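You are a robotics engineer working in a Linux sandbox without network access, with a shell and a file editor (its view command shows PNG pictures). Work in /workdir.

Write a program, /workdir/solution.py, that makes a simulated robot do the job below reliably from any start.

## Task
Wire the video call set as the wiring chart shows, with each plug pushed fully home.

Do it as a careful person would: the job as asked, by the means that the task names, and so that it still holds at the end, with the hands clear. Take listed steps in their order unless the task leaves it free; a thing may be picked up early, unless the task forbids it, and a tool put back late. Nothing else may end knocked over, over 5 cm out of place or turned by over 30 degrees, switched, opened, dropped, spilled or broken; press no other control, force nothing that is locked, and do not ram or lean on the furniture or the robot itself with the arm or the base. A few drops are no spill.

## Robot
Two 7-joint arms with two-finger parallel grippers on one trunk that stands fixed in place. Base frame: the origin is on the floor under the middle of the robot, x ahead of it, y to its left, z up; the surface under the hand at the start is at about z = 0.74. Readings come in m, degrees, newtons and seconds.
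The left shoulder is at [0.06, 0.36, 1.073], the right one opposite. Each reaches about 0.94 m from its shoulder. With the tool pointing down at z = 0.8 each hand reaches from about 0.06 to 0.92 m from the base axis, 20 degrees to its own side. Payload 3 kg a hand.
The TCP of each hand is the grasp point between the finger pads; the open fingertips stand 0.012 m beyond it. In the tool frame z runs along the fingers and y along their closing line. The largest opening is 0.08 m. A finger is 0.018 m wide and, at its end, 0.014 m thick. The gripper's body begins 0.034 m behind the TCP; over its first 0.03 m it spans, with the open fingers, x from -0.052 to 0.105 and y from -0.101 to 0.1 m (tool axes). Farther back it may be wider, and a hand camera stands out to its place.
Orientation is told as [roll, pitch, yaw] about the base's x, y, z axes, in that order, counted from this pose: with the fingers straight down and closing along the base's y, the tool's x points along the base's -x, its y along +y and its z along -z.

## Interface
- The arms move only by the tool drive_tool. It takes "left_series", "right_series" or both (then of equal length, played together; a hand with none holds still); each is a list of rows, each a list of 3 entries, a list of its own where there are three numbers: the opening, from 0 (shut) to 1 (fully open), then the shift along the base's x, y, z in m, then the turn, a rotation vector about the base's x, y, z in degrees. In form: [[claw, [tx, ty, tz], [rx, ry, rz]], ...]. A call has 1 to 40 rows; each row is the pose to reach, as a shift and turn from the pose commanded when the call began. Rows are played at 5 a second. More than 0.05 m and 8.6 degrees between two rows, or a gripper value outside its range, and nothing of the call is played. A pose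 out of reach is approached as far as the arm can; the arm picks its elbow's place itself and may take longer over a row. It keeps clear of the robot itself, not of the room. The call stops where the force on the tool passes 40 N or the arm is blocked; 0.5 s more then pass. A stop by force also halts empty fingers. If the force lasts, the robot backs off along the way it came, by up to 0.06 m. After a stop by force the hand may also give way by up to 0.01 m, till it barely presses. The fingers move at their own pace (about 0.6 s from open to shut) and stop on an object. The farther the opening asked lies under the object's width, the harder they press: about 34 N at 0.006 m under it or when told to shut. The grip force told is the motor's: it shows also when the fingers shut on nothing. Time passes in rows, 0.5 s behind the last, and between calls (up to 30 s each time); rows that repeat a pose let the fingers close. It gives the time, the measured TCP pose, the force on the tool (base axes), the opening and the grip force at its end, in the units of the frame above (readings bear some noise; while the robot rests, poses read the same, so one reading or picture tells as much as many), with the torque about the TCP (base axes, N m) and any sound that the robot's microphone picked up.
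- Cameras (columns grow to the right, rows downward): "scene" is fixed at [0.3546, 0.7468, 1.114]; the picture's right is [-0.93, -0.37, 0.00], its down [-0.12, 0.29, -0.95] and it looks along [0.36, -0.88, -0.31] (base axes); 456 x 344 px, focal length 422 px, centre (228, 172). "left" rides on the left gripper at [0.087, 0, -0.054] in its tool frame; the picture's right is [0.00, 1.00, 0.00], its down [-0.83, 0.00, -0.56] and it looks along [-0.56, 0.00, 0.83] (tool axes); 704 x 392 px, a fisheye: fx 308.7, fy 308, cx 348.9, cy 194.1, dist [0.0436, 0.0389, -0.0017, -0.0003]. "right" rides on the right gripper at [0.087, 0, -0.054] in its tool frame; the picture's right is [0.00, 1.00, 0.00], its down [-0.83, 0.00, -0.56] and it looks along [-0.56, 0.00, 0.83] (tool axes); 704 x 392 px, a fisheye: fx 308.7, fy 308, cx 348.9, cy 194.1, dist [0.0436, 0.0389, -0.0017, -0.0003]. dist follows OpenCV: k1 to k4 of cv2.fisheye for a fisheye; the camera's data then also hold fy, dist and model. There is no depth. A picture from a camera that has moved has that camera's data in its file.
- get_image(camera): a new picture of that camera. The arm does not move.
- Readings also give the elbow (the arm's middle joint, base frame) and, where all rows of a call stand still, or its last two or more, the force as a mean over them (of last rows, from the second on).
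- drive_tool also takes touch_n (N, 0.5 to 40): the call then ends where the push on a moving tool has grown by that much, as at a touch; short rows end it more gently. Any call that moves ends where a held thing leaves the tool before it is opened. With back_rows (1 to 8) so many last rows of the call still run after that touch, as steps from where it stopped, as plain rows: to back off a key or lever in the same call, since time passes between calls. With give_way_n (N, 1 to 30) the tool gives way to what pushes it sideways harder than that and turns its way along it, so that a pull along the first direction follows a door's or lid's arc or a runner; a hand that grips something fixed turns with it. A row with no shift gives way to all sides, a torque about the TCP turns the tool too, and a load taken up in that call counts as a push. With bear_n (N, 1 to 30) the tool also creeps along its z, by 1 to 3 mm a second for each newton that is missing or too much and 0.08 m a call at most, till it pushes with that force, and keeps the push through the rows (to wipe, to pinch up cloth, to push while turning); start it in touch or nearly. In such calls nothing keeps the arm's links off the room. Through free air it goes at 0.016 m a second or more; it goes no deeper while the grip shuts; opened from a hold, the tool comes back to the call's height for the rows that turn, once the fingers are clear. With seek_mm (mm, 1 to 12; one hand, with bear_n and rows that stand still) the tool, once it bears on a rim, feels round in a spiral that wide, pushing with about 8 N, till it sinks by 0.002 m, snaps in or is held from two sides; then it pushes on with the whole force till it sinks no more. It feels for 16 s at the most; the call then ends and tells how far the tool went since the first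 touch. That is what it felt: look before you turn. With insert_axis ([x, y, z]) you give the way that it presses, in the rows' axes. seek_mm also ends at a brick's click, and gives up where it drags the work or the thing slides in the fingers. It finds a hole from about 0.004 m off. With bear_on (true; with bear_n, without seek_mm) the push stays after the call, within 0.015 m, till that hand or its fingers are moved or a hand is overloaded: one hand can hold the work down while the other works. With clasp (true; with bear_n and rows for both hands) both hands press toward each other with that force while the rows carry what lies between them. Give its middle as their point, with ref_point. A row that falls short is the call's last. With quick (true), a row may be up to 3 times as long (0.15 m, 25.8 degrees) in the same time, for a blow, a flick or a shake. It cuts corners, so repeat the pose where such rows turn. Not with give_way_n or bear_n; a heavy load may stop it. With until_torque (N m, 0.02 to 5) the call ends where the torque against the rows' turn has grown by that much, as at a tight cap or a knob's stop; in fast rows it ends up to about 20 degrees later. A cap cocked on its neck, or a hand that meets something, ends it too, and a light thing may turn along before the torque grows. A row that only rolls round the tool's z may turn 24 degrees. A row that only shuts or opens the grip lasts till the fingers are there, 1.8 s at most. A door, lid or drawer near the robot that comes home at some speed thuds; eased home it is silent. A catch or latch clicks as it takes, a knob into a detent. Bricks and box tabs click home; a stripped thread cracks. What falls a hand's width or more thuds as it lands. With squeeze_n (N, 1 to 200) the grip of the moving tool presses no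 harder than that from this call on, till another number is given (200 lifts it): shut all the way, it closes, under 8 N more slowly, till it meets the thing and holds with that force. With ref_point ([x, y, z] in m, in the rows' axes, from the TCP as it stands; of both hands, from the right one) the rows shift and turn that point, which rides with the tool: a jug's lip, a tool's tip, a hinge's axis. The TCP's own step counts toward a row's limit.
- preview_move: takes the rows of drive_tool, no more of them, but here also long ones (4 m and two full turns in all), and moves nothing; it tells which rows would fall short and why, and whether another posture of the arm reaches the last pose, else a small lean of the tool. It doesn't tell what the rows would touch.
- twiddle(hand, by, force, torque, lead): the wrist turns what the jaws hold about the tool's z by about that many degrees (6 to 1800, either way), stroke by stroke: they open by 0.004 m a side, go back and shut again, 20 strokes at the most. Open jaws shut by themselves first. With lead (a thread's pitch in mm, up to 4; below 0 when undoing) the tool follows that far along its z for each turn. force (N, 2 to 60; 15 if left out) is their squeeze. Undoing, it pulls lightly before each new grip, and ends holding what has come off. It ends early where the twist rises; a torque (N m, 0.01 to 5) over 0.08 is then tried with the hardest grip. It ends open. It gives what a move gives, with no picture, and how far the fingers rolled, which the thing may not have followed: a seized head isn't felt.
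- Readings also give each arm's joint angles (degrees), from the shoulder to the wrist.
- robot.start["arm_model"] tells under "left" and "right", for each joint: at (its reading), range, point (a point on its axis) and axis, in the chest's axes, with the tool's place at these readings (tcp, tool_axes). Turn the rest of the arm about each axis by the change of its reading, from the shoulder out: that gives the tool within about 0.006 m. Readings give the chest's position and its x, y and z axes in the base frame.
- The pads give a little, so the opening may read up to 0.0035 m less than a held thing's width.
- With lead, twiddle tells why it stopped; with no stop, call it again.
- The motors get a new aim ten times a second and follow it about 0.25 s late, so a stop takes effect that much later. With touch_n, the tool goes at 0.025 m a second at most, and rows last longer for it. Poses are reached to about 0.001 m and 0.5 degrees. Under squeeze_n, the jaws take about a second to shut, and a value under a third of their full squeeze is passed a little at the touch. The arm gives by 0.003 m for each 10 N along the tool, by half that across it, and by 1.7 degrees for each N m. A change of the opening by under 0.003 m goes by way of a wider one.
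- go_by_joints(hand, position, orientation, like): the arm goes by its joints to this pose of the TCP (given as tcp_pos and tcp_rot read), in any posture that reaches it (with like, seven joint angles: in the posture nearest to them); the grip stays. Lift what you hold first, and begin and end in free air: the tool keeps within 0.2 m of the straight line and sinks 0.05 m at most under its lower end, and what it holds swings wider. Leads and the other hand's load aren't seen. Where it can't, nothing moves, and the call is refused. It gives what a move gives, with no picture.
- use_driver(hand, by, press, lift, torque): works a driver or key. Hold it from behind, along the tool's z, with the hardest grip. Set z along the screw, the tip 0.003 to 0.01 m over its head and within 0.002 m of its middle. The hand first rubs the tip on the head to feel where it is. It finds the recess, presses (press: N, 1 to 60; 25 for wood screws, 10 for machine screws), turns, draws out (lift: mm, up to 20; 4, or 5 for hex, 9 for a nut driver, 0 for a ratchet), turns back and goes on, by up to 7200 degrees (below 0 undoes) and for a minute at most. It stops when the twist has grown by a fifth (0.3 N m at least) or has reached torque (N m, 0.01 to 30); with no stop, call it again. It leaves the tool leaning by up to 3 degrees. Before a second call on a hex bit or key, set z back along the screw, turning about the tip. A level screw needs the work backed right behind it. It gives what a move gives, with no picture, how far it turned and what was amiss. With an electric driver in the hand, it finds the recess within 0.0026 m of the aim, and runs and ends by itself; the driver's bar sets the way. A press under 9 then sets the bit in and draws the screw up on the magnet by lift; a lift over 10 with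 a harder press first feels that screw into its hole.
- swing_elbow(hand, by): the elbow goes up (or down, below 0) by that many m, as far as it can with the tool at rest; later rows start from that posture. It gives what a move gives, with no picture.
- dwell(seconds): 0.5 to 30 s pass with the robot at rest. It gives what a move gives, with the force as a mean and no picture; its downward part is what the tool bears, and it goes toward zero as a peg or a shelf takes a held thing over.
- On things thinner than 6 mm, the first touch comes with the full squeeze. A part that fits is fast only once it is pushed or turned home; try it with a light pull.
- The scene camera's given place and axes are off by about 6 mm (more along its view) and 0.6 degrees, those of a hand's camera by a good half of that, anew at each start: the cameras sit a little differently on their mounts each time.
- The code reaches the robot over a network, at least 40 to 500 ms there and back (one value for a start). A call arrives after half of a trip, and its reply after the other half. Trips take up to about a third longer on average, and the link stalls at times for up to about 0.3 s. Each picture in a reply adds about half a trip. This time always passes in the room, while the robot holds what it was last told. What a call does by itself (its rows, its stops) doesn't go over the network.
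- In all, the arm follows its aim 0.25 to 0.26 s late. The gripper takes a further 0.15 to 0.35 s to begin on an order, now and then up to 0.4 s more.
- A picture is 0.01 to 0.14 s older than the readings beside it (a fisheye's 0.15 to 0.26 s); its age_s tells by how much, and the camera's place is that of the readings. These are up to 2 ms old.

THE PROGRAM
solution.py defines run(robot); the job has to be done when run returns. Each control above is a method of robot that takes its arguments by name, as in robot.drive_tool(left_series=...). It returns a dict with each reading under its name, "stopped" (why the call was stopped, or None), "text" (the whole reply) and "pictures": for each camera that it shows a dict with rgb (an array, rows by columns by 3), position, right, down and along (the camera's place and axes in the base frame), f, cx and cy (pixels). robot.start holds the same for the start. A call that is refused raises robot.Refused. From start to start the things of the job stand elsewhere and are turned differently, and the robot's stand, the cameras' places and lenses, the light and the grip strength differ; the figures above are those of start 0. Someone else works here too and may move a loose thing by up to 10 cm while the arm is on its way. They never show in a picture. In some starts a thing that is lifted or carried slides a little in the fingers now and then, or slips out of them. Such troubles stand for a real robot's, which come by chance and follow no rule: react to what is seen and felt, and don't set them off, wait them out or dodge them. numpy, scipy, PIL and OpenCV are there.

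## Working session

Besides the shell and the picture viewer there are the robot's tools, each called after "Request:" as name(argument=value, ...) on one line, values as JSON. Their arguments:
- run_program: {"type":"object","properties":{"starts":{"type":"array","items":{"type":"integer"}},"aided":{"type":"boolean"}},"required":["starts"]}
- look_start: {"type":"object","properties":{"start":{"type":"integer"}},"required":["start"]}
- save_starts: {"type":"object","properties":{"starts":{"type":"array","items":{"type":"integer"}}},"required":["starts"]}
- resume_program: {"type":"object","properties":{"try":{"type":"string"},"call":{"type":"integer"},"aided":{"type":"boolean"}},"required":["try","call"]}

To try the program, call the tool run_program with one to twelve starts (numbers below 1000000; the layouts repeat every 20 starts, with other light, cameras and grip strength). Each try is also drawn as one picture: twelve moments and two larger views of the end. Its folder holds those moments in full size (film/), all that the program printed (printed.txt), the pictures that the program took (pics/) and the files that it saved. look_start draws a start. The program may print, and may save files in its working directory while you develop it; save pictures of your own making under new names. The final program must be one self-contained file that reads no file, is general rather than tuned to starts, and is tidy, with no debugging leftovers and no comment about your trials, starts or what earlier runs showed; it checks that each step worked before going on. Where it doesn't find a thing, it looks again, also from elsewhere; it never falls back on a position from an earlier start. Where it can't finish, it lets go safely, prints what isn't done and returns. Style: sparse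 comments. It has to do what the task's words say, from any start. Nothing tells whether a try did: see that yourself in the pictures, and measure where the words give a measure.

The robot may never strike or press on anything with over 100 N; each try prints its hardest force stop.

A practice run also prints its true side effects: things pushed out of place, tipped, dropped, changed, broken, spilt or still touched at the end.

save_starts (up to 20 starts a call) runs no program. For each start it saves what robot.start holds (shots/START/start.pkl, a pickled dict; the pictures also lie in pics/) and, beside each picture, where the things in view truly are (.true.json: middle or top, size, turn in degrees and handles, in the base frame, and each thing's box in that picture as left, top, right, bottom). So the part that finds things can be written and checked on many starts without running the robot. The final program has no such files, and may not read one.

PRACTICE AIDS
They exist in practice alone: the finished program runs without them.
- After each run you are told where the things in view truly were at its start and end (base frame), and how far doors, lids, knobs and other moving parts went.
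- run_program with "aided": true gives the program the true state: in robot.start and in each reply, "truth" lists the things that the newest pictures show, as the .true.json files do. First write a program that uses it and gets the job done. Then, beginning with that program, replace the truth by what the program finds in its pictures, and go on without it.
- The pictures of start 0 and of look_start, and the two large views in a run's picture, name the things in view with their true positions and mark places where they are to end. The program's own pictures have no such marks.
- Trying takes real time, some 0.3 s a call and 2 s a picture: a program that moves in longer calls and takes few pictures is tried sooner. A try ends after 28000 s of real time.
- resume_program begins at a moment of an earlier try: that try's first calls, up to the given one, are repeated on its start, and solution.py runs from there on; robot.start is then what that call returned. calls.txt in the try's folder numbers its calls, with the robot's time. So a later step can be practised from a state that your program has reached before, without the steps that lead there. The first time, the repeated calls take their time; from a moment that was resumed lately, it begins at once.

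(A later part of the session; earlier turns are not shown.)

```bash
cd /workdir && cat src/e_job.py src/dev.py
```

```text
# A task without a socket only lays the plug down near its goal.
Task = namedtuple("Task", "plug socket goal")


def lead_of(name):
    return next(colour for colour in CHART if name in CHART[colour])


def side_of(colour):
    return int(np.sign(SOCKETS[CHART[colour][1]].y))


def viewing_pose(plug):
    return np.array([min(plug.place[0] + 0.03, -0.05), plug.place[1], 0.12]), [0, 0, 0]


class Job:
    """Plug in the leads' outer ends, so that none can slide off the table. Comb the left leads apart from
    the right ones, so that their loops cannot hook. Plug in the hub ends, then look at and push every plug.
    """

    def __init__(self, robot):
        self.rig = Rig(robot)
        self.bench = self.rig.bench
        self.plugged, self.doubtful = set(), set()
        self.checked = set()
        self.tries, self.misses = Counter(), Counter()

    def hands_for(self, *places):
        def stretch(hand):
            shoulder = (hand.shoulder - self.bench.origin) @ self.bench.axes
            return max(np.linalg.norm(place - shoulder) for place in places)
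        return sorted(self.rig.hands, key=stretch)

    def send(self, hand, place, angles):
        """Bring an empty hand to a pose, with the other one out of its way."""
        idle = self.rig.other(hand)
        if np.linalg.norm(idle.place - rest_pose(idle)[0]) > 0.02:
            idle.travel(*rest_pose(idle))
        hand.opening = OPENING
        hand.travel(place, angles)

    def survey(self, spread):
        poses = {hand: ([-0.13, hand.side * spread, 0.28], [0, 0, 20]) for hand in self.rig.hands}
        self.rig.drive({hand: hand.route(*pose, 0.1) for hand, pose in poses.items()})
        for hand, pose in poses.items():
            if hand.flipped:
                hand.unwind()
                hand.travel(*pose)
            hand.raise_elbow()
        views = [hand.look() for hand in self.rig.hands]
        if not np.isfinite(self.bench.front):
            measure_table(self.bench, views)
        return TableMap(views)

    def fixed_plugs(self, colour):
        return [seated(self.bench, colour, name) for name in CHART[colour] if name in self.plugged]

    def seen_plugs(self, table, colour):
        taken = [image for end in self.fixed_plugs(colour) for image in table.images_of(end.place)]
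        return [plug for plug in table.plugs(colour) if plug.score > 0.66 and plug.place[0] < 0
                and not any(np.linalg.norm(plug.place - image) < 0.035 for image in taken)]

    def loose_plugs(self, table, colour):
        """The lead's free plugs; one that is hidden is guessed from the cable and has no score."""
        fixed = self.fixed_plugs(colour)
        plugs = self.seen_plugs(table, colour) if len(fixed) < 2 else []
        if len(fixed + plugs) == 1:
            plugs += filter(None, [table.far_end((fixed + plugs)[0])])
        return plugs[:2 - len(fixed)]

    def grasps(self, task, table):
        plug = task.plug
        lean = home_pose(self.bench.sockets[task.socket])[1][2] if task.socket else None
        grasps = plan_grasps(plug, table, table.heights(plug.colour, self.plugged), lean)
        grasps = [g._replace(cost=g.cost + 1.5 * self.misses[plug.colour, task.socket, g.kind]) for g in grasps]
        return sorted(grasps, key=lambda grasp: grasp.cost)

    def upset(self, task, table, loose):
        """How much plugging this plug in now would hinder the rest of the work."""
        plug, socket = task.plug, self.bench.sockets[task.socket]
        cable = [plug.place] + [place for place, _ in table.cable(plug, 0.25)]
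        mate = next((end for end in loose if end.colour == plug.colour and end is not plug), None)
        if mate:
            course = curve(socket, socket - [0.2, 0, 0], (plug.place + mate.place) / 2, mate.place)
            pull = np.linalg.norm(np.diff(course, axis=0), axis=1).sum() + BOOT - LEAD
            cost = max(10 * pull, -30 * pull) + 3 * self.bench.holds(np.array([plug.place, mate.place]), 0.05).all()
        else:
            course = curve(socket, socket - [0.15, 0, 0], cable[len(cable) // 2], cable[-1])
            cost = 5 - 25 * abs(socket[1]) + 3 * self.bench.holds(plug.place, 0.05)
        for other in loose:
            if other.colour != plug.colour:
                cost += 3 * np.exp(-(np.linalg.norm(course - other.place, axis=1).min() / 0.04) ** 2)
        covered = (table.read(table.layer(plug.colour), cable) < 0.4).sum()
        return cost + 0.7 * min(covered, 3) + 25 * task.socket.startswith("hub")

    def next_task(self, table, loose):
        ranked = []
        for colour in CHART:
            plugs = sorted((plug for plug in loose if plug.colour == colour), key=lambda plug: plug.place[1])
            names = sorted(set(CHART[colour]) - self.plugged, key=lambda name: SOCKETS[name].y)
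            for plug, name in zip(plugs, names):
                wish = [-0.17, SOCKETS[name].y, 0] - plug.place
                task = Task(plug, name, plug.place + (wish.clip(-0.05, 0.05) if len(names) == 2 else wish))
                rank = self.upset(task, table, loose)
                if plug.score and plug.place[0] > -0.055 and len(names) == 2 and self.tries[colour, None] < 4:
                    task, rank = Task(plug, None, plug.place), -5
                if self.tries[colour, task.socket] < 20:
                    effort = min([grasp.cost for grasp in self.grasps(task, table)] + [7])
                    ranked.append((rank + effort + 2 * max(self.tries[colour, task.socket] - 2, 0), task))
        return min(ranked, key=lambda entry: entry[0])[1] if ranked else None

    def combing_hands(self, loose):
        """The hands that are to draw free ends back out of the other side's half."""
        if self.tries["comb"] >= 3 or any(outer not in self.plugged for _, outer in CHART.values()):
            return []
        looped = {side_of(colour) for colour in CHART if CHART[colour][0] in self.plugged}
        astray = {side_of(plug.colour) for plug in loose if side_of(plug.colour) * plug.place[1] < -0.05} - looped
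        sides = {1, -1} - looped if astray and not self.tries["comb"] else astray
        return [hand for hand in self.rig.hands if hand.side in sides]

    def comb(self, hands, table):
        """Hook each side's cables with shut fingertips and draw them outward."""
        self.tries["comb"] += 1
        heights, strokes = table.heights(None, self.plugged), {}
        for hand in hands:
            sockets = [self.bench.sockets[name] for name in self.plugged if hand.side * SOCKETS[name].y > 0]
            innermost = min(sockets, key=lambda socket: abs(socket[1]))
            strokes[hand] = [(spot, UPRIGHT) for spot in comb_stroke(innermost, hand.side, table, heights)]
            hand.opening = 0.002
        self.rig.drive({hand: hand.route(at_height(stroke[0][0], 0.045), UPRIGHT, 0.09) for hand, stroke in strokes.items()})
        for hand, stroke in strokes.items():
            if not hand.move(stroke[0], touch_n=3, step=0.005) and hand.place[2] > COMB_Z + 0.002:
                raise Setback("the fingers met something beside the leads")
        self.rig.drive(strokes, touch_n=7, step=0.005)
        for hand in hands:
            hand.move((hand.place + [0.008, -0.055 * hand.side, 0.012], UPRIGHT), step=0.012)

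    def assign(self, task):
        """The hand for a task. A plug out of reach of the hand at its socket is first brought nearer."""
        plug = task.plug
        if task.socket and plug.score:
            home = home_pose(self.bench.sockets[task.socket])
            for hand in self.hands_for(plug.place, home[0]):
                if hand.reaches(viewing_pose(plug), (home[0] + [0.012, 0, 0], home[1])):
                    return hand, task
            task = Task(plug, None, task.goal + [0, 0.07 * np.sign(home[0][1] - plug.place[1]), 0])
        return self.hands_for(plug.place)[0], task

    def examine(self, hand, rough, overview):
        """Look at a plug from near by; return it, a map of its surroundings and the views."""
        place, angles = viewing_pose(rough)
        views = []
        for aside in (0.06, 0.0):
            self.send(hand, place + [0, hand.side * aside, 0], angles)
            views.insert(0, hand.look())
        table = TableMap(views[:1] + overview.views)
        near = [plug for plug in self.seen_plugs(table, rough.colour)
                if np.linalg.norm(plug.place - rough.place) < (0.04 if rough.score else 0.08)]
        if rough.score and not near:
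            self.misses[rough.colour] += 1
            if self.misses[rough.colour] % 3:
                raise Setback(f"the {rough.colour} plug is no longer where it was seen")
        plug = locate(near[0], views) if near else Plug(rough.colour, rough.place, rough.axes, 0.0, rough.overhang)
        return plug, TableMap(table.views, max(plug.place[2] - 0.002, 0.005)), views

    def perform(self, task, overview):
        key = task.plug.colour, task.socket
        self.tries[key] += 1
        hand, task = self.assign(task)
        plug, table, views = self.examine(hand, task.plug, overview)
        grasps = [grasp for grasp in self.grasps(task._replace(plug=plug), table) if hand.side * grasp.angles[0] < 140]
        for grasp in sorted(grasps, key=lambda grasp: grasp.cost + abs(hand.side * grasp.angles[0] + 50) / 400)[:12]:
            poses = (grasp.place + [0, 0, 0.05], grasp.angles), (grasp.place, grasp.angles)
            if grasp.cost < 8 and hand.reaches(*poses):
                break
        else:
            return self.rake(hand, plug, table)
        try:
            plug, askew = self.take(hand, plug, grasp, views)
            grip = hand.place, hand.angles
            if grasp.kind == "inserting" and not askew:
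                if self.insert(hand, plug, task.socket):
                    return
                self.misses[(*key, "inserting")] += 1
            elif grasp.kind == "inserting":
                self.misses[(*key, "inserting")] += 1.9 * (abs(askew) > 55)
            else:
                self.misses[(*key, "inserting")] //= 2
            self.lay_down(hand, plug, grip, askew, task.goal, table)
        except Setback:
            self.misses[plug.colour, task.socket, grasp.kind] += 1
            raise

    def rake(self, hand, plug, table):
        """Draw a plug that cannot be gripped away from the devices with the fingertips."""
        heights = table.heights(plug.colour, self.plugged)
        lane = lattice(np.arange(-0.07, 0.02, 0.003), span(0.018, 0.003), [0.0])
        spots = [plug.place + [plug.shape.width / 2, 0, 0]] + [place for place, _ in table.cable(plug, 0.15)]
        x, y, _ = min(spots, key=lambda spot: table.read(heights, spot + lane).max() > 0.02)
        x = min(x + 0.008, -0.017)
        angles = [0, 0, np.interp(x, [-0.09, -0.017], [-10, -24])]
        hand.opening = 0.004
        hand.travel([x, y, 0.055], angles)
        touched = not hand.move(([x, y, 0.0018 + finger_depth(angles, 0.004)], angles), touch_n=3, step=0.004)
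        z = hand.place[2]
        if z < 0.037:
            end = [max(x - 0.075, self.bench.front + 0.09), y, z - finger_depth(angles, 0.004) + 0.0134]
            hand.move((end, [0, 0, -10]), step=0.005, **({"bear_n": 4} if touched else {"touch_n": 6}))
        hand.move((at_height(hand.place, 0.08), hand.angles))

    def take(self, hand, plug, grasp, views):
        """Grip the plug after a last look; return where it lies and how far it is rolled between the pads."""
        hand.opening = grasp.width + PLAY
        hand.travel(grasp.place + [0, 0, 0.05], grasp.angles)
        place, angles = grasp.place, grasp.angles
        if grasp.kind != "cable":
            views = views + [hand.look()]
            exact = fit_plug(plug, views, [0.003, 0.003, 0.002, 5, 4, 4])
            if exact.score < plug.score - 0.25:
                raise Setback(f"the {plug.colour} plug is no longer where it was seen")
            place = place + (exact.place - plug.place) * [1, 1, 0]
            angles = angles + [wrap(exact.yaw - plug.yaw), 0, 0]
            plug = exact
        hand.settle(place + [0, 0, 0.028], angles, 0.001)
        hand.move((place, angles), touch_n=4, step=0.005)
        if hand.place[2] > place[2] + grasp.leeway:
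            raise Setback(f"the fingers met something beside the {plug.colour} lead")
        hand.grip(0.0)
        flat = grasp.kind != "cable" and not plug.shape.round
        if is_square(hand.gap, grasp.width, flat):
            return plug, 0.0
        tilted = rolled(plug, hand.gap, views) if flat else None
        if not tilted or tilted.score < plug.score - 0.03:
            raise Setback(f"the fingers did not close on the {plug.colour} lead alone")
        roll = angles_of(tilted.axes)[1] * (heading(angles[0]) @ heading(plug.yaw))
        if hand.gap > grasp.width:
            self.grip_rolled(hand, tilted, roll)
        if hand.gap < plug.shape.height - 0.003:
            raise Setback(f"the {plug.colour} plug rolled out of the fingers")
        if abs(roll) < 50 and is_square(hand.gap, grasp.width, flat):
            return tilted, 0.0
        if abs(roll) < 50 and hand.gap < grasp.width:
            return tilted, -np.copysign(50, roll)
        return tilted, roll - hand.angles[1]

    def grip_rolled(self, hand, plug, roll):
        """Grip a plug that does not lie flat anew, with the hand rolled its way."""
        yaw, _, pitch = hand.angles
        angles, opening = np.array([yaw, np.clip(roll, -18, 18), pitch]), hand.gap + PLAY
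        up = turn(angles * [1, 1, 0])[:, 2]
        middle = at_height(hand.place, plug.place[2])
        place = middle + up * (finger_depth(angles, opening) + 0.0012 - middle[2]) / up[2]
        if clearance(place, angles, opening) > 0.01:
            hand.grip(opening)
            hand.move((place, angles), touch_n=4)
            hand.grip(0.0)

    def lay_down(self, hand, plug, grip, askew, goal, table):
        """Lay the held lead's plug where it is easy to grip. A kink that keeps it from lying flat is bent back."""
        place, (yaw, _, pitch) = grip
        trace = table.cable(plug, 0.13) if askew else []
        if trace:
            pivot, course = trace[-1]
            against = np.sign(course - plug.yaw)
            goal = pivot + 0.75 * turn([15 * against, 0, 0]) @ (plug.place - pivot)
        anchors = [end.place for end in self.fixed_plugs(plug.colour)]
        spot = free_spot(plug, place, goal, table, table.heights(plug.colour, self.plugged), anchors)
        if trace:
            yaw += wrap(yaw_of(spot - pivot) - plug.yaw) + against * abs(askew) / 2
        elif np.linalg.norm(place - plug.place) < 0.025:
            yaw -= np.clip(plug.yaw / 3, -30, 30)
        else:
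            yaw += wrap(2 * (yaw_of(plug.place - spot) - yaw)) / 2 * 0.7
        for swing, share in product((1, 0.7, 0.4, 0), (1, 0.7, 0.4, 0)):
            angles = [grip[1][0] + swing * (yaw - grip[1][0]), share * np.clip(-askew, -28, 28), pitch]
            pose = at_height(spot, 0.03), angles
            upright = turn(angles)[0, 2] < 0.33 and hand.side * angles[0] < 150
            if upright and clearance(*pose, OPENING) > 0.01 and hand.reaches(pose):
                break
        lowest = max(0.017, 0.1 * abs(turn(angles)[2, 1]) - 0.018)
        hand.travel(at_height(spot, lowest + 0.028), angles, height=0.055, step=0.02)
        hand.move((at_height(spot, lowest), angles), touch_n=3, step=0.005)
        hand.grip(hand.gap + 0.012)

    def insert(self, hand, plug, name):
        """Push the held plug into the socket; tell whether it snapped home."""
        shape, socket = plug.shape, self.bench.sockets[name]
        held = plug.within(hand.place, hand.angles)
        held = Plug(plug.colour, held.place * [1, 0, 1], turn((angles_of(held.axes) - angles_of(plug.axes) / 2) * [0, 0, 1]))
        angles = angles_of(held.axes.T)
        home = socket - turn(angles) @ held.point([BODY / 2, 0, 0])
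        if angles[2] < -32 or clearance(home, angles, shape.width + PLAY) < 0.001:
            return False
        mouth = home - [shape.tip + 0.005, 0, 0]
        hand.travel([-0.095, socket[1], 0.05], angles, height=0.06, step=0.02)
        if not hand.move((mouth - [0.025, 0, -0.008], angles), (mouth - [0.012, 0, 0], angles), step=0.02):
            raise Setback(f"the {plug.colour} plug did not get to {name}")
        if hand.move((mouth, angles), touch_n=5, step=0.005):
            hand.settle(mouth, angles)
        self.doubtful.add(name)
        snaps = self.rig.heard["snap"]
        hand.press()
        if self.rig.heard["snap"] > snaps and hand.place[0] > home[0] - 0.008:
            self.plugged.add(name)
        else:
            hand.move(([mouth[0] - 0.01, *hand.place[1:]], hand.angles), step=0.005)
        if hand.gap > shape.width / 2:
            self.doubtful.discard(name)
        return name in self.plugged

    def let_go(self, hand):
        """Set down whatever still hangs in the fingers, open them a little and lift clear."""
        if hand.opening == 0 and hand.gap > 0.001:
            if hand.place[2] > 0.028 and not self.at_socket(hand):
                place = np.r_[min(hand.place[0], -0.15), hand.place[1], 0.05]
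                angles = [hand.angles[0], 0, -10]
                hand.move((place, angles), step=0.02)
                hand.move((at_height(place, 0.017), angles), touch_n=3, step=0.005)
            hand.grip(hand.gap + 0.008)
        if hand.place[2] < 0.07:
            hand.move((at_height(hand.place, 0.085), hand.angles), step=0.02)
            hand.grip(OPENING)

    def at_socket(self, hand):
        return any(np.linalg.norm(hand.place - home_pose(self.bench.sockets[name])[0]) < 0.015 for name in WIRED)

    def check(self, name, push):
        self.misses[name] += 1
        if self.misses[name] <= 3:
            self.inspect(name, push)
        self.misses[name] = 0

    def inspect(self, name, push):
        """See whether the socket's plug is there; push it home if asked to or if it stands out."""
        home = seated(self.bench, lead_of(name), name)
        hand = self.hands_for(home.place)[0]
        self.send(hand, [-0.07, home.place[1] + 0.03 * hand.side, 0.11], [90 * hand.side, 0, 0])
        views = [hand.look()]
        for skew in (0, 18, -18):
            plug = fit_plug(seated(self.bench, home.colour, name, skew), views, [0.006, 0.001, 0.0003, 3, 1, 1])
            offset = plug.place - home.place
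            if there := plug.score > 0.65 and -plug.shape.tip - 0.002 < offset[0] < 0.015:
                break
        if not there or offset[0] < -0.003:
            self.plugged.discard(name)
        if there and (push or name not in self.plugged or abs(plug.yaw) > 8):
            self.push_home(hand, name, offset, plug.yaw)
            self.let_go(hand)

    def push_home(self, hand, name, offset, skew):
        width = SHAPES[lead_of(name)].width
        home, angles = home_pose(self.bench.sockets[name])
        place = home + [min(offset[0], 0.0) - 0.002, 0, 0]
        over, turned = place + [0, 1.2 * offset[1], 0], angles + [skew, 0, 0]
        while clearance(over, turned, width + PLAY) < 0.002 and turned[2] > -26:
            turned[2] -= 2
        hand.opening = width + (0.006 if self.misses[name] % 2 else 0.008)
        hand.travel(over + [-0.006, 0, 0.03], turned)
        hand.move((over, turned), touch_n=4, step=0.005)
        if hand.place[2] > place[2] + 0.003:
            raise Setback(f"the fingers met something beside the plug at {name}")
        hand.settle(at_height(place, hand.place[2]), angles, 0.001)
        hand.grip(0.0)
        if hand.gap < width - 0.003:
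            self.plugged.discard(name)
            return
        snaps, level = self.rig.heard["snap"], hand.place[2]
        hand.press()
        if self.rig.heard["snap"] > snaps or hand.place[0] > home[0] - 0.006:
            self.plugged.add(name)
            hand.move(([hand.place[0] + 0.001, home[1], level], angles))

    def step(self):
        """Do the next thing; tell whether there was one."""
        if self.rig.heard.pop("pop", 0):
            self.doubtful |= self.plugged
            self.checked.clear()
        if self.doubtful:
            name = min(self.doubtful, key=lambda name: SOCKETS[name].y)
            self.check(name, push=False)
            self.doubtful.remove(name)
            return True
        for spread in (0.28, 0.18, 0.4) if len(self.plugged) < 2 * len(CHART) else ():
            table = self.survey(spread)
            loose = [plug for colour in CHART for plug in self.loose_plugs(table, colour)]
            if hands := self.combing_hands(loose):
                self.checked.clear()
                self.comb(hands, table)
                return True
            if task := self.next_task(table, loose):
                self.checked.clear()
                self.perform(task, table)
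                return True
        unchecked = [name for name in reversed(SOCKETS) if name in WIRED - self.checked]
        for name in unchecked:
            self.check(name, push=True)
            self.checked.add(name)
        return bool(unchecked)

    def work(self):
        calibrate(self.rig)
        for _ in range(160):
            try:
                if not self.step():
                    return
            except (Setback, self.rig.robot.Refused) as setback:
                print(f"Setback: {setback}")
            for hand in self.rig.hands:
                self.let_go(hand)

    def finish(self):
        for hand in self.rig.hands:
            self.let_go(hand)
            hand.move(*hand.route(*rest_pose(hand), 0.09))
        missing = [f"{colour} lead at {name}" for colour in CHART for name in CHART[colour] if name not in self.plugged]
        print("Not done: " + ", ".join(missing) if missing else "All five leads are wired as the chart shows.")


def run(robot):
    job = Job(robot)
    try:
        job.work()
    except (Setback, robot.Refused) as trouble:
        print(f"Stopped: {trouble}")
    job.finish()


import pickle as _pickle, time as _time
np.set_printoptions(precision=4, suppress=True, linewidth=220)
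_D = {'n': 0, 'calls': 0, 'truth': [], 't0': _time.time()}
def log(*a):
    with open('log.txt', 'a') as f: _print(*a, file=f)
_look = Hand.look
def _look2(self):
    r = self.rig.robot.get_image(camera=self.name)
    v = View(self, r['pictures'][self.name])
    _D['n'] += 1; v.n = _D['n']; v.truth = _D['truth'] = r.get('truth', [])
    p = dict(r['pictures'][self.name]); p['rgb'] = cv2.imencode('.png', p['rgb'])[1]
    _pickle.dump(dict(name=self.name, pic=p, tool=v.tool, mount=self.mount, bench=dict(vars(self.bench)), truth=v.truth), open('view%03d.pkl' % v.n, 'wb'))
    log('  . view', v.n, self.name)
    return v
Hand.look = _look2
_play = Rig.play
def _play2(self, paths, **o):
    ok = _play(self, paths, **o); L = self.reply
    extra = {k: v for k, v in L.items() if not k.startswith(('left_', 'right_', 'left joints', 'right joints', 'chest', 'text', 'time', 'truth', 'pic', 'stopped', 'hardest', 'stops'))}
    for h, poses in paths.items():
        if 'pop' in str(L.get('heard')) or 'thud' in str(L.get('heard')) or 'limit' in (L['stopped'] or '') or 'block' in (L['stopped'] or ''): log('EVENT', L['time_s'], L.get('heard'), (L['stopped'] or '')[:110])
        log('  .', L['time_s'], h.name[0], h.place, h.angles.round(1), 'err', ((h.read('tcp_pos') - poses[-1][0]) * 1e3).round(1), 'F', L[h.name + '_ft_force'], 'gap', h.gap, 'J', np.round(L[h.name + '_joint angles']).astype(int), o or '', '' if ok else 'NOTOK', (L['stopped'] or '')[:110], extra or '')
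    return ok
Rig.play = _play2
_adjust = adjust
def adjust(rig, views, reach):
    r = _adjust(rig, views, reach)
    log('adjust', round(r[0], 3), rig.bench.origin, round(rig.bench.yaw, 3), 'mounts', rig.left.mount, rig.right.mount, 'counts', [r[1][n] for n in SOCKETS], 'maxshift', max(abs(p[:2] - [0, SOCKETS[n].y]).max() for n, p in rig.bench.sockets.items()).round(4))
    return r
def _true(bench, truth):
    out = []
    for t in truth:
        if 'plug' in t['name']:
            out.append((t['name'].split()[0], (np.array(t['centre']) - bench.origin) @ bench.axes, wrap(t['yaw'] + 90 - bench.yaw), t.get('tilt')))
    return out
def _s(p): return f"{p.colour} {p.place} yaw {p.yaw:.0f} pitch {angles_of(p.axes)[2]:.1f} sc {p.score:.2f}"
_fit = fit_plug
def fit_plug(guess, views, doubt):
    p = _fit(guess, views, doubt); e = ''
    mid = p.point([(p.shape.tip - BOOT) / 2, 0, 0])
    T = [t for t in _true(views[-1].bench, views[-1].truth) if t[0] == p.colour]
    if T:
        t = min(T, key=lambda t: np.linalg.norm(t[1] - mid))
        e = f"TRUEERR {((mid - t[1]) @ turn([p.yaw, 0, 0]) * 1e3).round(1)} yaw {wrap(2 * (p.yaw - t[2])) / 2:.0f} tilt {t[3]}"
    log('  fit', [v.n for v in views], _s(p), 'moved', ((p.place - guess.place) @ guess.axes * 1e3).round(1), angles_of(guess.axes.T @ p.axes).round(1), e)
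    _pickle.dump((p.colour, guess.place, guess.axes, p.place, p.axes, doubt, [v.n for v in views]), open('fit%03d.pkl' % views[-1].n, 'wb'))
    return p
def _wrap(cls, name, before=None, after=None):
    f = getattr(cls, name)
    def g(self, *a, **k):
        if before: log(before(self, *a, **k))
        try: r = f(self, *a, **k)
        except Setback as e:
            if name in ('perform', 'inspect', 'comb'): log('SETBACK', str(e)[:150])
            raise
        if after: log(after(self, r, *a, **k))
        return r
    setattr(cls, name, g)
_wrap(Job, 'perform', lambda s, t, *a: f"TASK t={s.rig.reply['time_s']} real={_time.time() - _D['t0']:.0f} view {_D['n']} {t.socket} {_s(t.plug)}", lambda s, r, t, *a: f"END {len(s.plugged)}")
_wrap(Job, 'take', lambda s, h, p, g, *a: f"GRASP {h.name} {g.kind} cost {g.cost:.2f} {g.place} {g.angles.round(0)}", lambda s, r, h, p, g, *a: f"  gap {p.colour} {g.kind} {(h.gap - g.width) * 1e3:.1f} force {h.read('grasp_force')}")
_wrap(Job, 'rake', lambda s, h, *a: f"RAKE {h.name}")
_wrap(Job, 'push_home', None, lambda s, r, h, n, *p: f"PUSH {n} {n in s.plugged} {((h.place - home_pose(s.bench.sockets[n])[0]) * 1e3).round(1)} {s.rig.reply.get('heard')}")
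_wrap(Job, 'comb', lambda s, h, *a: f"COMB t={s.rig.reply['time_s']} view {_D['n']} {[x.name for x in h]}", lambda s, r, h, *a: f"NOTE combed to {[x.place[:2].round(2).tolist() for x in h]}")
_wrap(Job, 'lay_down', lambda s, h, p, g, sq, *a: '  . lay' if not sq else f"NOTE roll {angles_of(p.axes)[1]:.0f} {sq:.0f}")
_wrap(Job, 'assign', None, lambda s, r, t: f"  . assign {r[0].name}" if r[1].socket == t.socket else "RELAY")
_wrap(Job, 'insert', None, lambda s, r, h, p, n: f"PLUGGED {n}" if r else "NOTE no-snap")
_wrap(Job, 'inspect', None, lambda s, r, n, *k: f"INSPECTED {n} {n in s.plugged} {len(s.plugged)}")
_wrap(Hand, 'raise_elbow', None, lambda s, r: f"  . elbow {s.name} {s.read('joint angles').round()} {s.read('elbow')} {s.place}")
_wrap(Hand, 'reaches', None, lambda s, r, *a: f"  . reaches {r}")
_locate = locate
def locate(guess, views):
    p = _locate(guess, views)
    _pickle.dump((p.colour, guess.place, guess.axes, p.place, p.axes, [1, 1], [v.n for v in views]), open('fit%03d.pkl' % views[0].n, 'wb'))
    return p
_print = print
def print(*a):
    if not str(a[0]).startswith('Setback'): _print(*a)
_run = run
def run(robot):
    try: _run(robot)
    except Exception as e:
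        import traceback
        log('CRASH', traceback.format_exc()); _print('CRASH', repr(e)[:100])
```

```bash
cd /workdir && cat ev.py && python3 ev.py 23 2>&1 | cut -c1-260 | head -70
```

```text
import sys,re,glob
for f in sorted(glob.glob(f'runs/{sys.argv[1]}_*/log.txt')):
  L=open(f).read().split('\n'); ctx=''
  for i,l in enumerate(L):
    if l.startswith(('TASK','COMB','RAKE','GRASP','INSPECTED','PLUGGED','END','NOTE')): ctx=l[:28]
    if l.startswith('EVENT') and not L[i-2].startswith('EVENT'):
        m=re.search(r'\. \S+ (\w) \[(.*?)\] \[(.*?)\] err \[(.*?)\] F \[(.*?)\] gap (\S+)',L[i+1])
        print(f[9:16],l.split()[1],'pop' if 'pop' in l else 'thud' if 'thud' in l else 'force', '|',ctx,'|',m[1],[round(float(x)*1000) for x in m[2].split()],m[6])
```

```bash
cd /workdir && cat tally.py mock.py ed.py; ls runs | tail -14; ls runs/$(ls runs | tail -1) | grep -v -E '^(view|fit)' ; awk 'length > 120 {print FILENAME": "FNR": "length}' src/[a-z]_*.py
```

```text
import glob,re,sys
from collections import Counter
C=Counter()
for f in sorted(glob.glob(f'runs/{sys.argv[1]}_*/log.txt')):
    for t in open(f).read().split('\nTASK')[1:]:
        t=re.split(r'\nEND',t)[0]
        g=re.search(r'\nGRASP \w+ (\w+)|\n(RAKE)',t); s=re.search(r'\nSETBACK (.*)',t)
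        k=(g.group(1) or g.group(2)) if g else '-'
        C[k,re.sub(r'black|green|red|yellow|white|\d+|left |right |into .*','',s.group(1))[:60] if s else 'ok']+=1
for k in sorted(C): print(C[k],*k)
"""Smoke test: perfect arms, flat picture of a surveyed table."""
import off, numpy as np, cv2, pickle, runpy, os, sys, time
from scipy.spatial.transform import Rotation as R
os.makedirs('/tmp/mock',exist_ok=True); os.chdir('/tmp/mock'); os.system('rm -f /tmp/mock/*')
import importlib.util
sp=importlib.util.spec_from_file_location('S','/workdir/solution.py'); S=importlib.util.module_from_spec(sp); sp.loader.exec_module(S)
A,B=off.load('008_start1',15),off.load('008_start1',16)
pic=pickle.load(open('/workdir/runs/008_start1/view015.pkl','rb'))['pic']
st=pickle.load(open('/workdir/shots/1/start.pkl','rb'))
G={'w':.01,'n':0}
class Robot:
    class Refused(Exception): pass
    start=st
    def __init__(s): s.r=dict(st); s.r['stopped']=None
    def drive_tool(s,left_series=None,right_series=None,**o):
        s.r=dict(s.r); s.r.pop('heard',None); s.r['time_s']+=1
        for n,rows in (('left',left_series),('right',right_series)):
            if not rows: continue
            assert len(rows)<=40
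            P=np.array([[0,0,0]]+[r[1] for r in rows]); assert np.linalg.norm(np.diff(P,axis=0),axis=1).max()<.05
            c,t,w=rows[-1]; p=np.add(s.r[n+'_tcp_pos'],t)
            if 'seek_mm' in o: p[0]+=.018; s.r['heard']='snap'
            s.r[n+'_tcp_pos']=p; s.r[n+'_tcp_rot']=(R.from_rotvec(w,degrees=True)*R.from_euler('xyz',s.r[n+'_tcp_rot'],degrees=True)).as_euler('xyz',degrees=True)
            s.r[n+'_finger_gap']=c*.08 if c else G['w']-.0007
        return s.r
    def preview_move(s,**k): return {'text':'ok'}
    def swing_elbow(s,**k): return s.r
    def dwell(s,**k): return s.r
    def get_image(s,camera):
        h=getattr(G['rig'],camera); p=dict(pic); p['rgb']=np.zeros((392,704,3),np.uint8); v=S.View(h,p)
        v.eye=v.eye-[0,0,.006]; g=v.on_table(S.lattice(np.arange(392),np.arange(704))[...,::-1])+[0,0,.006]
        p['rgb']=np.where(g[...,1:2]>0,A.sample(g),B.sample(g)).astype(np.uint8)
        return {'pictures':{camera:p}}
def cal(rig): G['rig']=rig; rig.bench.__dict__.update(A.bench.__dict__)
S.calibrate=cal
take=S.Job.take
def take2(s,h,p,g,*a): G['w']=g.width+.002*(G['n']==2); return take(s,h,p,g,*a)
S.Job.take=take2
push=S.Job.push_home
def push2(s,h,n,*a): G['w']=S.SHAPES[S.lead_of(n)].width; return push(s,h,n,*a)
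S.Job.push_home=push2
fit=S.fit_plug
def fit2(g,v,d):
    p=fit(g,v,d)
    if len(v)==1: p=g; p.score=.9
    return p
S.fit_plug=fit2
step=S.Job.step
def step2(s):
    G['n']+=1
    if G['n']==3: s.plugged={o for _,o in S.CHART.values()}
    if G['n']==7: s.plugged={o for p in S.CHART.values() for o in p}
    if G['n']==int(sys.argv[1]): s.rig.heard['pop']+=1; s.doubtful.add('hub DC')
    return G['n']<=int(sys.argv[1]) and step(s)
S.Job.step=step2
S.run(Robot())
def sub(path, old, new):
    path='/workdir/src/'+path; s=open(path).read(); assert s.count(old)==1,(path,old[:50],s.count(old)); open(path,'w').write(s.replace(old,new))
def between(path, a, b, new):
    path='/workdir/src/'+path; s=open(path).read(); i=s.index(a); j=s.index(b,i) if b else len(s); open(path,'w').write(s[:i]+new+s[j:])
A,B,C,D,E,DEV='a_base.py b_calib.py c_sight.py d_grasp.py e_job.py dev.py'.split()
021_start25
022_start25
023_start40
023_start42
023_start43
023_start44
023_start45
023_start49
023_start50
023_start51
023_start53
023_start54
023_start55
023_start56
calls.txt
film
film.png
log.txt
pics
printed.txt
solution.py
src/e_job.py: 133: 125
src/e_job.py: 292: 125
```

```bash
cd /workdir && python3 ev.py 023 2>&1 | cut -c1-200 | head -70; python3 tally.py 023
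```

```text
start40 191.4 force | GRASP left inserting cost 0. | l [-179, 273, 14] 0.0215
start40 437.3 pop | GRASP right body cost 2.86 [ | r [-184, -284, 45] 0.0113
start43 1088.5 pop | INSPECTED router NET 1 True  | r [-23, -193, 37] 0.0237
start44 440.9 pop | COMB t=417.1 view 57 ['left' | l [-93, 352, 14] 0.0015
start49 479.6 pop | COMB t=454.8 view 58 ['left' | l [-90, 353, 13] 0.0016
start49 545.9 force | GRASP right cable cost 5.52  | r [-126, -279, 13] 0.0137
start49 688.1 pop | COMB t=666.1 view 79 ['right | r [-91, -310, 13] 0.0009
start49 747.7 force | RAKE right | r [-52, -226, 19] 0.0049
start50 531.1 force | GRASP right cable cost 3.62  | r [-285, -291, 13] 0.0133
start51 374.6 pop | COMB t=348.9 view 51 ['left' | l [-83, 299, 26] 0.0013
start53 288.4 pop | COMB t=265.2 view 41 ['left' | l [-91, 354, 14] 0.0014
start53 347.1 force | RAKE right | r [-43, -197, 27] 0.0034
start54 311.9 pop | COMB t=288.5 view 41 ['left' | l [-90, 354, 14] 0.0011
18 RAKE ok
26 body ok
3 body the fingers met something beside the  lead
20 cable ok
3 cable the fingers met something beside the  lead
127 inserting ok
3 inserting the fingers met something beside the  lead
```

```bash
cd /workdir && for s in 40 42 43 44 45 49 50 51 53 54 55 56; do echo "== $s"; grep -A12 '^COMB' runs/023_start$s/log.txt | grep -E "touch_n': 7|^COMB" | sed -E 's/ err \[[^]]*\]//; s/ J \[[^]]*\]//; s/ gap \S+//; s/\[ *-?[0-9]\.[0-9]? +-?[0-9]\.[0-9]? +-?[0-9]\.[0-9]? *\] F/F/' | cut -c1-150; done
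```

```text
== 40
COMB t=635.8 view 91 ['left', 'right']
  . 650.7 l [-0.1493  0.2112  0.0161] F [0.2, 0.1, 1.1] {'touch_n': 7}   
  . 650.7 r [-0.1483 -0.1647  0.0137] F [1.6, -0.9, 0.3] {'touch_n': 7}   
  . 655.4 l [-0.1533  0.2937  0.0142] F [0.1, -0.3, -0.4] {'touch_n': 7}   
  . 655.4 r [-0.1527 -0.2476  0.0142] F [1.9, 0.7, -0.2] {'touch_n': 7}   
  . 659.8 l [-0.0907  0.3535  0.0135] F [-0.9, -4.5, 0.2] {'touch_n': 7}   
  . 659.8 r [-0.0922 -0.3087  0.014 ] F [-0.4, 2.4, -0.2] {'touch_n': 7}   
== 42
COMB t=309.2 view 46 ['left', 'right']
  . 323.0 l [-0.155   0.212   0.0154] F [1.7, -0.4, 4.0] {'touch_n': 7}   
  . 323.0 r [-0.1494 -0.1658  0.0159] F [-0.1, 0.7, 0.8] {'touch_n': 7}   
  . 326.6 l [-0.1647  0.2669  0.0137] F [-0.5, -0.3, 0.5] {'touch_n': 7} NOTOK stopped in row 15 (right hand): the force on the tool changed by as muc
  . 326.6 r [-0.1627 -0.2153  0.0136] F [0.1, 1.0, 0.5] {'touch_n': 7} NOTOK stopped in row 15 (right hand): the force on the tool changed by as much 
COMB t=339.3 view 48 ['right']
  . 351.1 r [-0.1497 -0.1657  0.0128] F [-0.1, 0.9, -0.3] {'touch_n': 7}   
  . 355.6 r [-0.1524 -0.2475  0.0137] F [0.3, -0.7, 1.3] {'touch_n': 7}   
  . 360.1 r [-0.0895 -0.3094  0.013 ] F [0.1, 2.4, 0.6] {'touch_n': 7}   
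COMB t=368.0 view 50 ['left']
  . 379.1 l [-0.1537  0.212   0.0132] F [-0.1, 0.1, 0.0] {'touch_n': 7}   
  . 383.6 l [-0.1512  0.2979  0.014 ] F [0.6, -0.8, 0.6] {'touch_n': 7}   
  . 387.8 l [-0.0895  0.3526  0.0138] F [0.5, -3.8, 1.1] {'touch_n': 7}   
== 43
COMB t=511.4 view 65 ['left', 'right']
  . 526.2 l [-0.117   0.2062  0.015 ] F [3.0, -0.8, 0.2] {'touch_n': 7} NOTOK stopped in row 16 (left hand): the force on the tool changed by as much 
  . 526.2 r [-0.1235 -0.164   0.0141] F [0.8, 2.0, 0.1] {'touch_n': 7} NOTOK stopped in row 16 (left hand): the force on the tool changed by as much a
COMB t=542.0 view 67 ['left', 'right']
  . 557.8 l [-0.1485  0.2113  0.0141] F [1.6, 1.0, 0.7] {'touch_n': 7}   
  . 557.8 r [-0.1538 -0.167   0.0148] F [0.1, 0.8, 0.5] {'touch_n': 7}   
  . 562.7 l [-0.1519  0.2936  0.0143] F [4.2, -4.2, 0.8] {'touch_n': 7}   
  . 562.7 r [-0.1503 -0.2529  0.0136] F [0.7, 1.7, -0.7] {'touch_n': 7}   
  . 567.3 l [-0.0915  0.353   0.0134] F [0.6, -6.4, 1.0] {'touch_n': 7}   
  . 567.3 r [-0.0918 -0.309   0.0135] F [0.0, 1.0, 0.6] {'touch_n': 7}   
== 44
COMB t=417.1 view 57 ['left', 'right']
  . 431.9 l [-0.1477  0.2114  0.0133] F [3.9, -0.7, 0.8] {'touch_n': 7}   
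  . 431.9 r [-0.149  -0.1648  0.0135] F [1.6, 0.5, 1.2] {'touch_n': 7}   
  . 436.5 l [-0.1521  0.2921  0.0143] F [5.4, -4.2, 0.0] {'touch_n': 7}   
  . 436.5 r [-0.1525 -0.2462  0.0142] F [3.6, 3.0, 0.5] {'touch_n': 7}   
  . 440.9 l [-0.0927  0.3523  0.0139] F [0.6, -5.1, 1.5] {'touch_n': 7}   {'heard': 'pop'}
  . 440.9 r [-0.0914 -0.3101  0.0133] F [1.0, -0.1, -0.1] {'touch_n': 7}   {'heard': 'pop'}
== 45
COMB t=472.1 view 60 ['left', 'right']
  . 487.3 l [-0.1526  0.213   0.0142] F [0.3, 0.2, 0.4] {'touch_n': 7}   
  . 487.3 r [-0.1524 -0.1669  0.0138] F [1.1, 0.1, 0.1] {'touch_n': 7}   
  . 492.1 l [-0.1526  0.2903  0.0149] F [4.1, -2.9, 0.8] {'touch_n': 7} NOTOK stopped in row 20 (left hand): the force on the tool changed by as much 
  . 492.1 r [-0.1532 -0.2465  0.0139] F [0.1, 0.1, -0.1] {'touch_n': 7} NOTOK stopped in row 20 (left hand): the force on the tool changed by as much 
COMB t=506.4 view 62 ['left', 'right']
  . 521.4 l [-0.1526  0.2129  0.014 ] F [-0.8, 0.6, -0.7] {'touch_n': 7}   
  . 521.4 r [-0.1529 -0.1668  0.0139] F [0.5, -1.0, -0.5] {'touch_n': 7}   
  . 526.1 l [-0.1505  0.2986  0.0138] F [0.3, -0.9, 0.4] {'touch_n': 7}   
  . 526.1 r [-0.1508 -0.2527  0.0137] F [1.2, 0.8, 0.2] {'touch_n': 7}   
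  . 530.5 l [-0.0913  0.3514  0.014 ] F [-0.8, -6.7, 1.8] {'touch_n': 7}   
  . 530.5 r [-0.091  -0.3082  0.0141] F [0.1, 2.9, -0.3] {'touch_n': 7}   
COMB t=544.3 view 64 ['left', 'right']
  . 559.1 l [-0.1534  0.2132  0.0138] F [-0.3, 0.1, -0.1] {'touch_n': 7}   
  . 559.1 r [-0.1519 -0.167   0.0132] F [-1.1, 0.1, -0.8] {'touch_n': 7}   
  . 563.8 l [-0.1506  0.2986  0.0138] F [0.4, -0.4, 0.1] {'touch_n': 7}   
  . 563.8 r [-0.1508 -0.252   0.0138] F [0.3, 0.1, -0.9] {'touch_n': 7}   
  . 568.2 l [-0.0906  0.3551  0.0133] F [-0.6, -2.0, 1.0] {'touch_n': 7}   
  . 568.2 r [-0.0906 -0.3089  0.0131] F [-0.8, 1.6, 0.2] {'touch_n': 7}   
== 49
COMB t=426.2 view 56 ['left', 'right']
  . 440.6 l [-0.1261  0.2058  0.013 ] F [0.2, -1.9, -0.2] {'touch_n': 7} NOTOK stopped in row 17 (right hand): the force on the tool changed by as muc
  . 440.6 r [-0.124  -0.1589  0.0147] F [1.3, 0.3, -0.6] {'touch_n': 7} NOTOK stopped in row 17 (right hand): the force on the tool changed by as much
COMB t=454.8 view 58 ['left', 'right']
  . 470.3 l [-0.1541  0.213   0.0139] F [0.9, 0.4, 0.7] {'touch_n': 7}   
  . 470.3 r [-0.148  -0.164   0.0136] F [2.7, 0.6, -0.2] {'touch_n': 7}   
  . 475.1 l [-0.1509  0.2985  0.0135] F [0.6, -0.6, -0.7] {'touch_n': 7}   
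  . 475.1 r [-0.1526 -0.2471  0.0135] F [1.2, 2.0, 0.9] {'touch_n': 7}   
  . 479.6 l [-0.0901  0.3531  0.0129] F [-1.5, -2.8, -0.1] {'touch_n': 7}   {'heard': 'pop'}
  . 479.6 r [-0.0909 -0.3099  0.0127] F [-0.6, 0.7, 0.1] {'touch_n': 7}   {'heard': 'pop'}
COMB t=666.1 view 79 ['right']
  . 678.9 r [-0.1493 -0.1658  0.0135] F [-1.3, 0.5, -0.1] {'touch_n': 7}   
  . 683.6 r [-0.1525 -0.2477  0.0146] F [3.6, 3.3, 0.9] {'touch_n': 7}   
  . 688.1 r [-0.0912 -0.3097  0.0131] F [0.2, -0.1, -0.8] {'touch_n': 7}   {'heard': 'pop'}
== 50
COMB t=437.2 view 55 ['left', 'right']
  . 453.9 l [-0.1506  0.2115  0.0143] F [1.3, -0.3, -0.5] {'touch_n': 7}   
  . 453.9 r [-0.1444 -0.1605  0.0133] F [-0.6, -0.6, 0.8] {'touch_n': 7}   
  . 458.7 l [-0.154   0.2932  0.014 ] F [2.7, -2.2, 0.1] {'touch_n': 7}   
  . 458.7 r [-0.1557 -0.2438  0.0138] F [0.3, 0.4, 0.5] {'touch_n': 7}   
  . 461.6 l [-0.1298  0.3257  0.0139] F [2.9, -3.5, 0.8] {'touch_n': 7} NOTOK stopped in row 10 (right hand): the force on the tool changed by as much
  . 461.6 r [-0.133  -0.2768  0.0129] F [-1.4, 0.9, -0.6] {'touch_n': 7} NOTOK stopped in row 10 (right hand): the force on the tool changed by as muc
COMB t=478.6 view 57 ['right']
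  . 492.2 r [-0.1532 -0.1648  0.0139] F [-0.3, 0.0, -0.4] {'touch_n': 7}   
  . 497.0 r [-0.1508 -0.2527  0.0147] F [-0.4, 1.1, 0.4] {'touch_n': 7}   
  . 501.5 r [-0.093  -0.3072  0.0127] F [-0.5, 1.4, -0.6] {'touch_n': 7} NOTOK stopped in row 18 (right hand): the force on the tool changed by as muc
== 51
COMB t=348.9 view 51 ['left', 'right']
  . 363.5 l [-0.1532  0.2127  0.0135] F [1.0, -0.1, -0.1] {'touch_n': 7}   
  . 363.5 r [-0.1493 -0.1641  0.0147] F [0.6, 0.1, 0.9] {'touch_n': 7}   
  . 368.1 l [-0.1508  0.2982  0.0141] F [0.7, -0.2, 0.5] {'touch_n': 7}   
  . 368.1 r [-0.1526 -0.2468  0.0141] F [2.5, 3.0, 0.8] {'touch_n': 7}   
  . 372.7 l [-0.0912  0.3536  0.0136] F [0.3, -3.8, 0.7] {'touch_n': 7}   
  . 372.7 r [-0.0916 -0.3096  0.013 ] F [-0.6, 1.0, -0.3] {'touch_n': 7}   
== 53
COMB t=265.2 view 41 ['left', 'right']
  . 279.4 l [-0.1531  0.2129  0.0138] F [-0.9, -1.2, 0.0] {'touch_n': 7}   
  . 279.4 r [-0.1484 -0.1648  0.0137] F [1.6, 0.4, 0.3] {'touch_n': 7}   
  . 284.0 l [-0.1514  0.2985  0.0135] F [0.4, -1.2, 0.4] {'touch_n': 7}   
  . 284.0 r [-0.1535 -0.2467  0.0137] F [3.5, 2.8, 0.7] {'touch_n': 7}   
  . 288.4 l [-0.0912  0.3537  0.0135] F [-0.3, -2.6, 1.9] {'touch_n': 7}   {'heard': 'pop'}
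  . 288.4 r [-0.0915 -0.3085  0.013 ] F [-0.8, -0.1, -0.2] {'touch_n': 7}   {'heard': 'pop'}
COMB t=499.4 view 71 ['right']
  . 511.4 r [-0.1496 -0.1639  0.0143] F [-0.6, 0.2, 1.1] {'touch_n': 7}   
  . 515.9 r [-0.1531 -0.2478  0.0139] F [-0.5, 0.5, 0.5] {'touch_n': 7}   
  . 520.3 r [-0.0909 -0.3089  0.0137] F [-0.1, 2.1, 0.2] {'touch_n': 7}   
== 54
COMB t=288.5 view 41 ['left', 'right']
  . 302.8 l [-0.1493  0.2124  0.0139] F [0.2, 0.1, 0.1] {'touch_n': 7}   
  . 302.8 r [-0.1482 -0.1669  0.0124] F [2.3, -0.1, 1.0] {'touch_n': 7}   
  . 307.4 l [-0.1543  0.2942  0.0126] F [0.3, -0.2, -0.1] {'touch_n': 7}   
  . 307.4 r [-0.151  -0.2469  0.0136] F [2.0, 2.4, 0.1] {'touch_n': 7}   
  . 311.9 l [-0.0902  0.3542  0.0142] F [-0.8, -3.4, 0.4] {'touch_n': 7}   {'heard': 'pop'}
  . 311.9 r [-0.0916 -0.3094  0.0133] F [0.9, -1.1, -0.2] {'touch_n': 7}   {'heard': 'pop'}
== 55
COMB t=526.8 view 69 ['left', 'right']
  . 540.6 l [-0.1539  0.2124  0.0138] F [1.5, 0.1, -0.6] {'touch_n': 7}   
  . 540.6 r [-0.153  -0.1675  0.0137] F [2.6, -0.6, 0.8] {'touch_n': 7}   
  . 545.2 l [-0.1497  0.2962  0.0147] F [5.6, -5.4, 0.0] {'touch_n': 7}   
  . 545.2 r [-0.1507 -0.2518  0.0138] F [2.0, 2.0, -0.5] {'touch_n': 7}   
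  . 549.4 l [-0.093   0.3539  0.0131] F [-0.2, -4.0, 0.4] {'touch_n': 7}   
  . 549.4 r [-0.0914 -0.3086  0.0133] F [-1.2, 2.4, -0.1] {'touch_n': 7}   
COMB t=604.2 view 75 ['right']
  . 615.9 r [-0.1542 -0.1659  0.0136] F [-0.7, 0.2, -0.9] {'touch_n': 7}   
  . 620.5 r [-0.1504 -0.2517  0.0137] F [-0.1, 0.5, 0.4] {'touch_n': 7}   
  . 624.6 r [-0.0906 -0.3087  0.0131] F [0.1, 2.0, -0.3] {'touch_n': 7}   
== 56
COMB t=320.6 view 46 ['left', 'right']
  . 335.7 l [-0.1492  0.2117  0.0134] F [1.7, 0.1, 0.1] {'touch_n': 7}   
  . 335.7 r [-0.1532 -0.1662  0.0145] F [0.0, -0.3, 0.3] {'touch_n': 7}   
  . 340.4 l [-0.1512  0.2924  0.0141] F [5.1, -3.1, 0.5] {'touch_n': 7}   
  . 340.4 r [-0.1495 -0.2519  0.0149] F [0.2, 0.6, 0.2] {'touch_n': 7}   
  . 344.4 l [-0.1034  0.3395  0.015 ] F [1.4, -4.3, 0.0] {'touch_n': 7} NOTOK stopped in row 17 (left hand): the force on the tool changed by as much 
  . 344.4 r [-0.0994 -0.3043  0.0131] F [1.0, 2.1, 0.1] {'touch_n': 7} NOTOK stopped in row 17 (left hand): the force on the tool changed by as much a
COMB t=357.6 view 48 ['right']
  . 370.0 r [-0.1529 -0.166   0.0139] F [-0.5, -0.2, -0.2] {'touch_n': 7}   
  . 374.7 r [-0.1506 -0.2514  0.0139] F [-0.8, -0.3, 0.0] {'touch_n': 7}   
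  . 378.9 r [-0.0902 -0.3086  0.0138] F [-0.9, 0.6, -0.3] {'touch_n': 7}   
COMB t=386.2 view 50 ['right']
  . 398.4 r [-0.1534 -0.1658  0.0137] F [0.4, 0.3, 0.2] {'touch_n': 7}   
  . 403.1 r [-0.1511 -0.2527  0.0137] F [-0.7, 0.4, -0.5] {'touch_n': 7}   
  . 407.3 r [-0.0901 -0.3085  0.0141] F [-0.9, 0.1, -0.2] {'touch_n': 7}   
```

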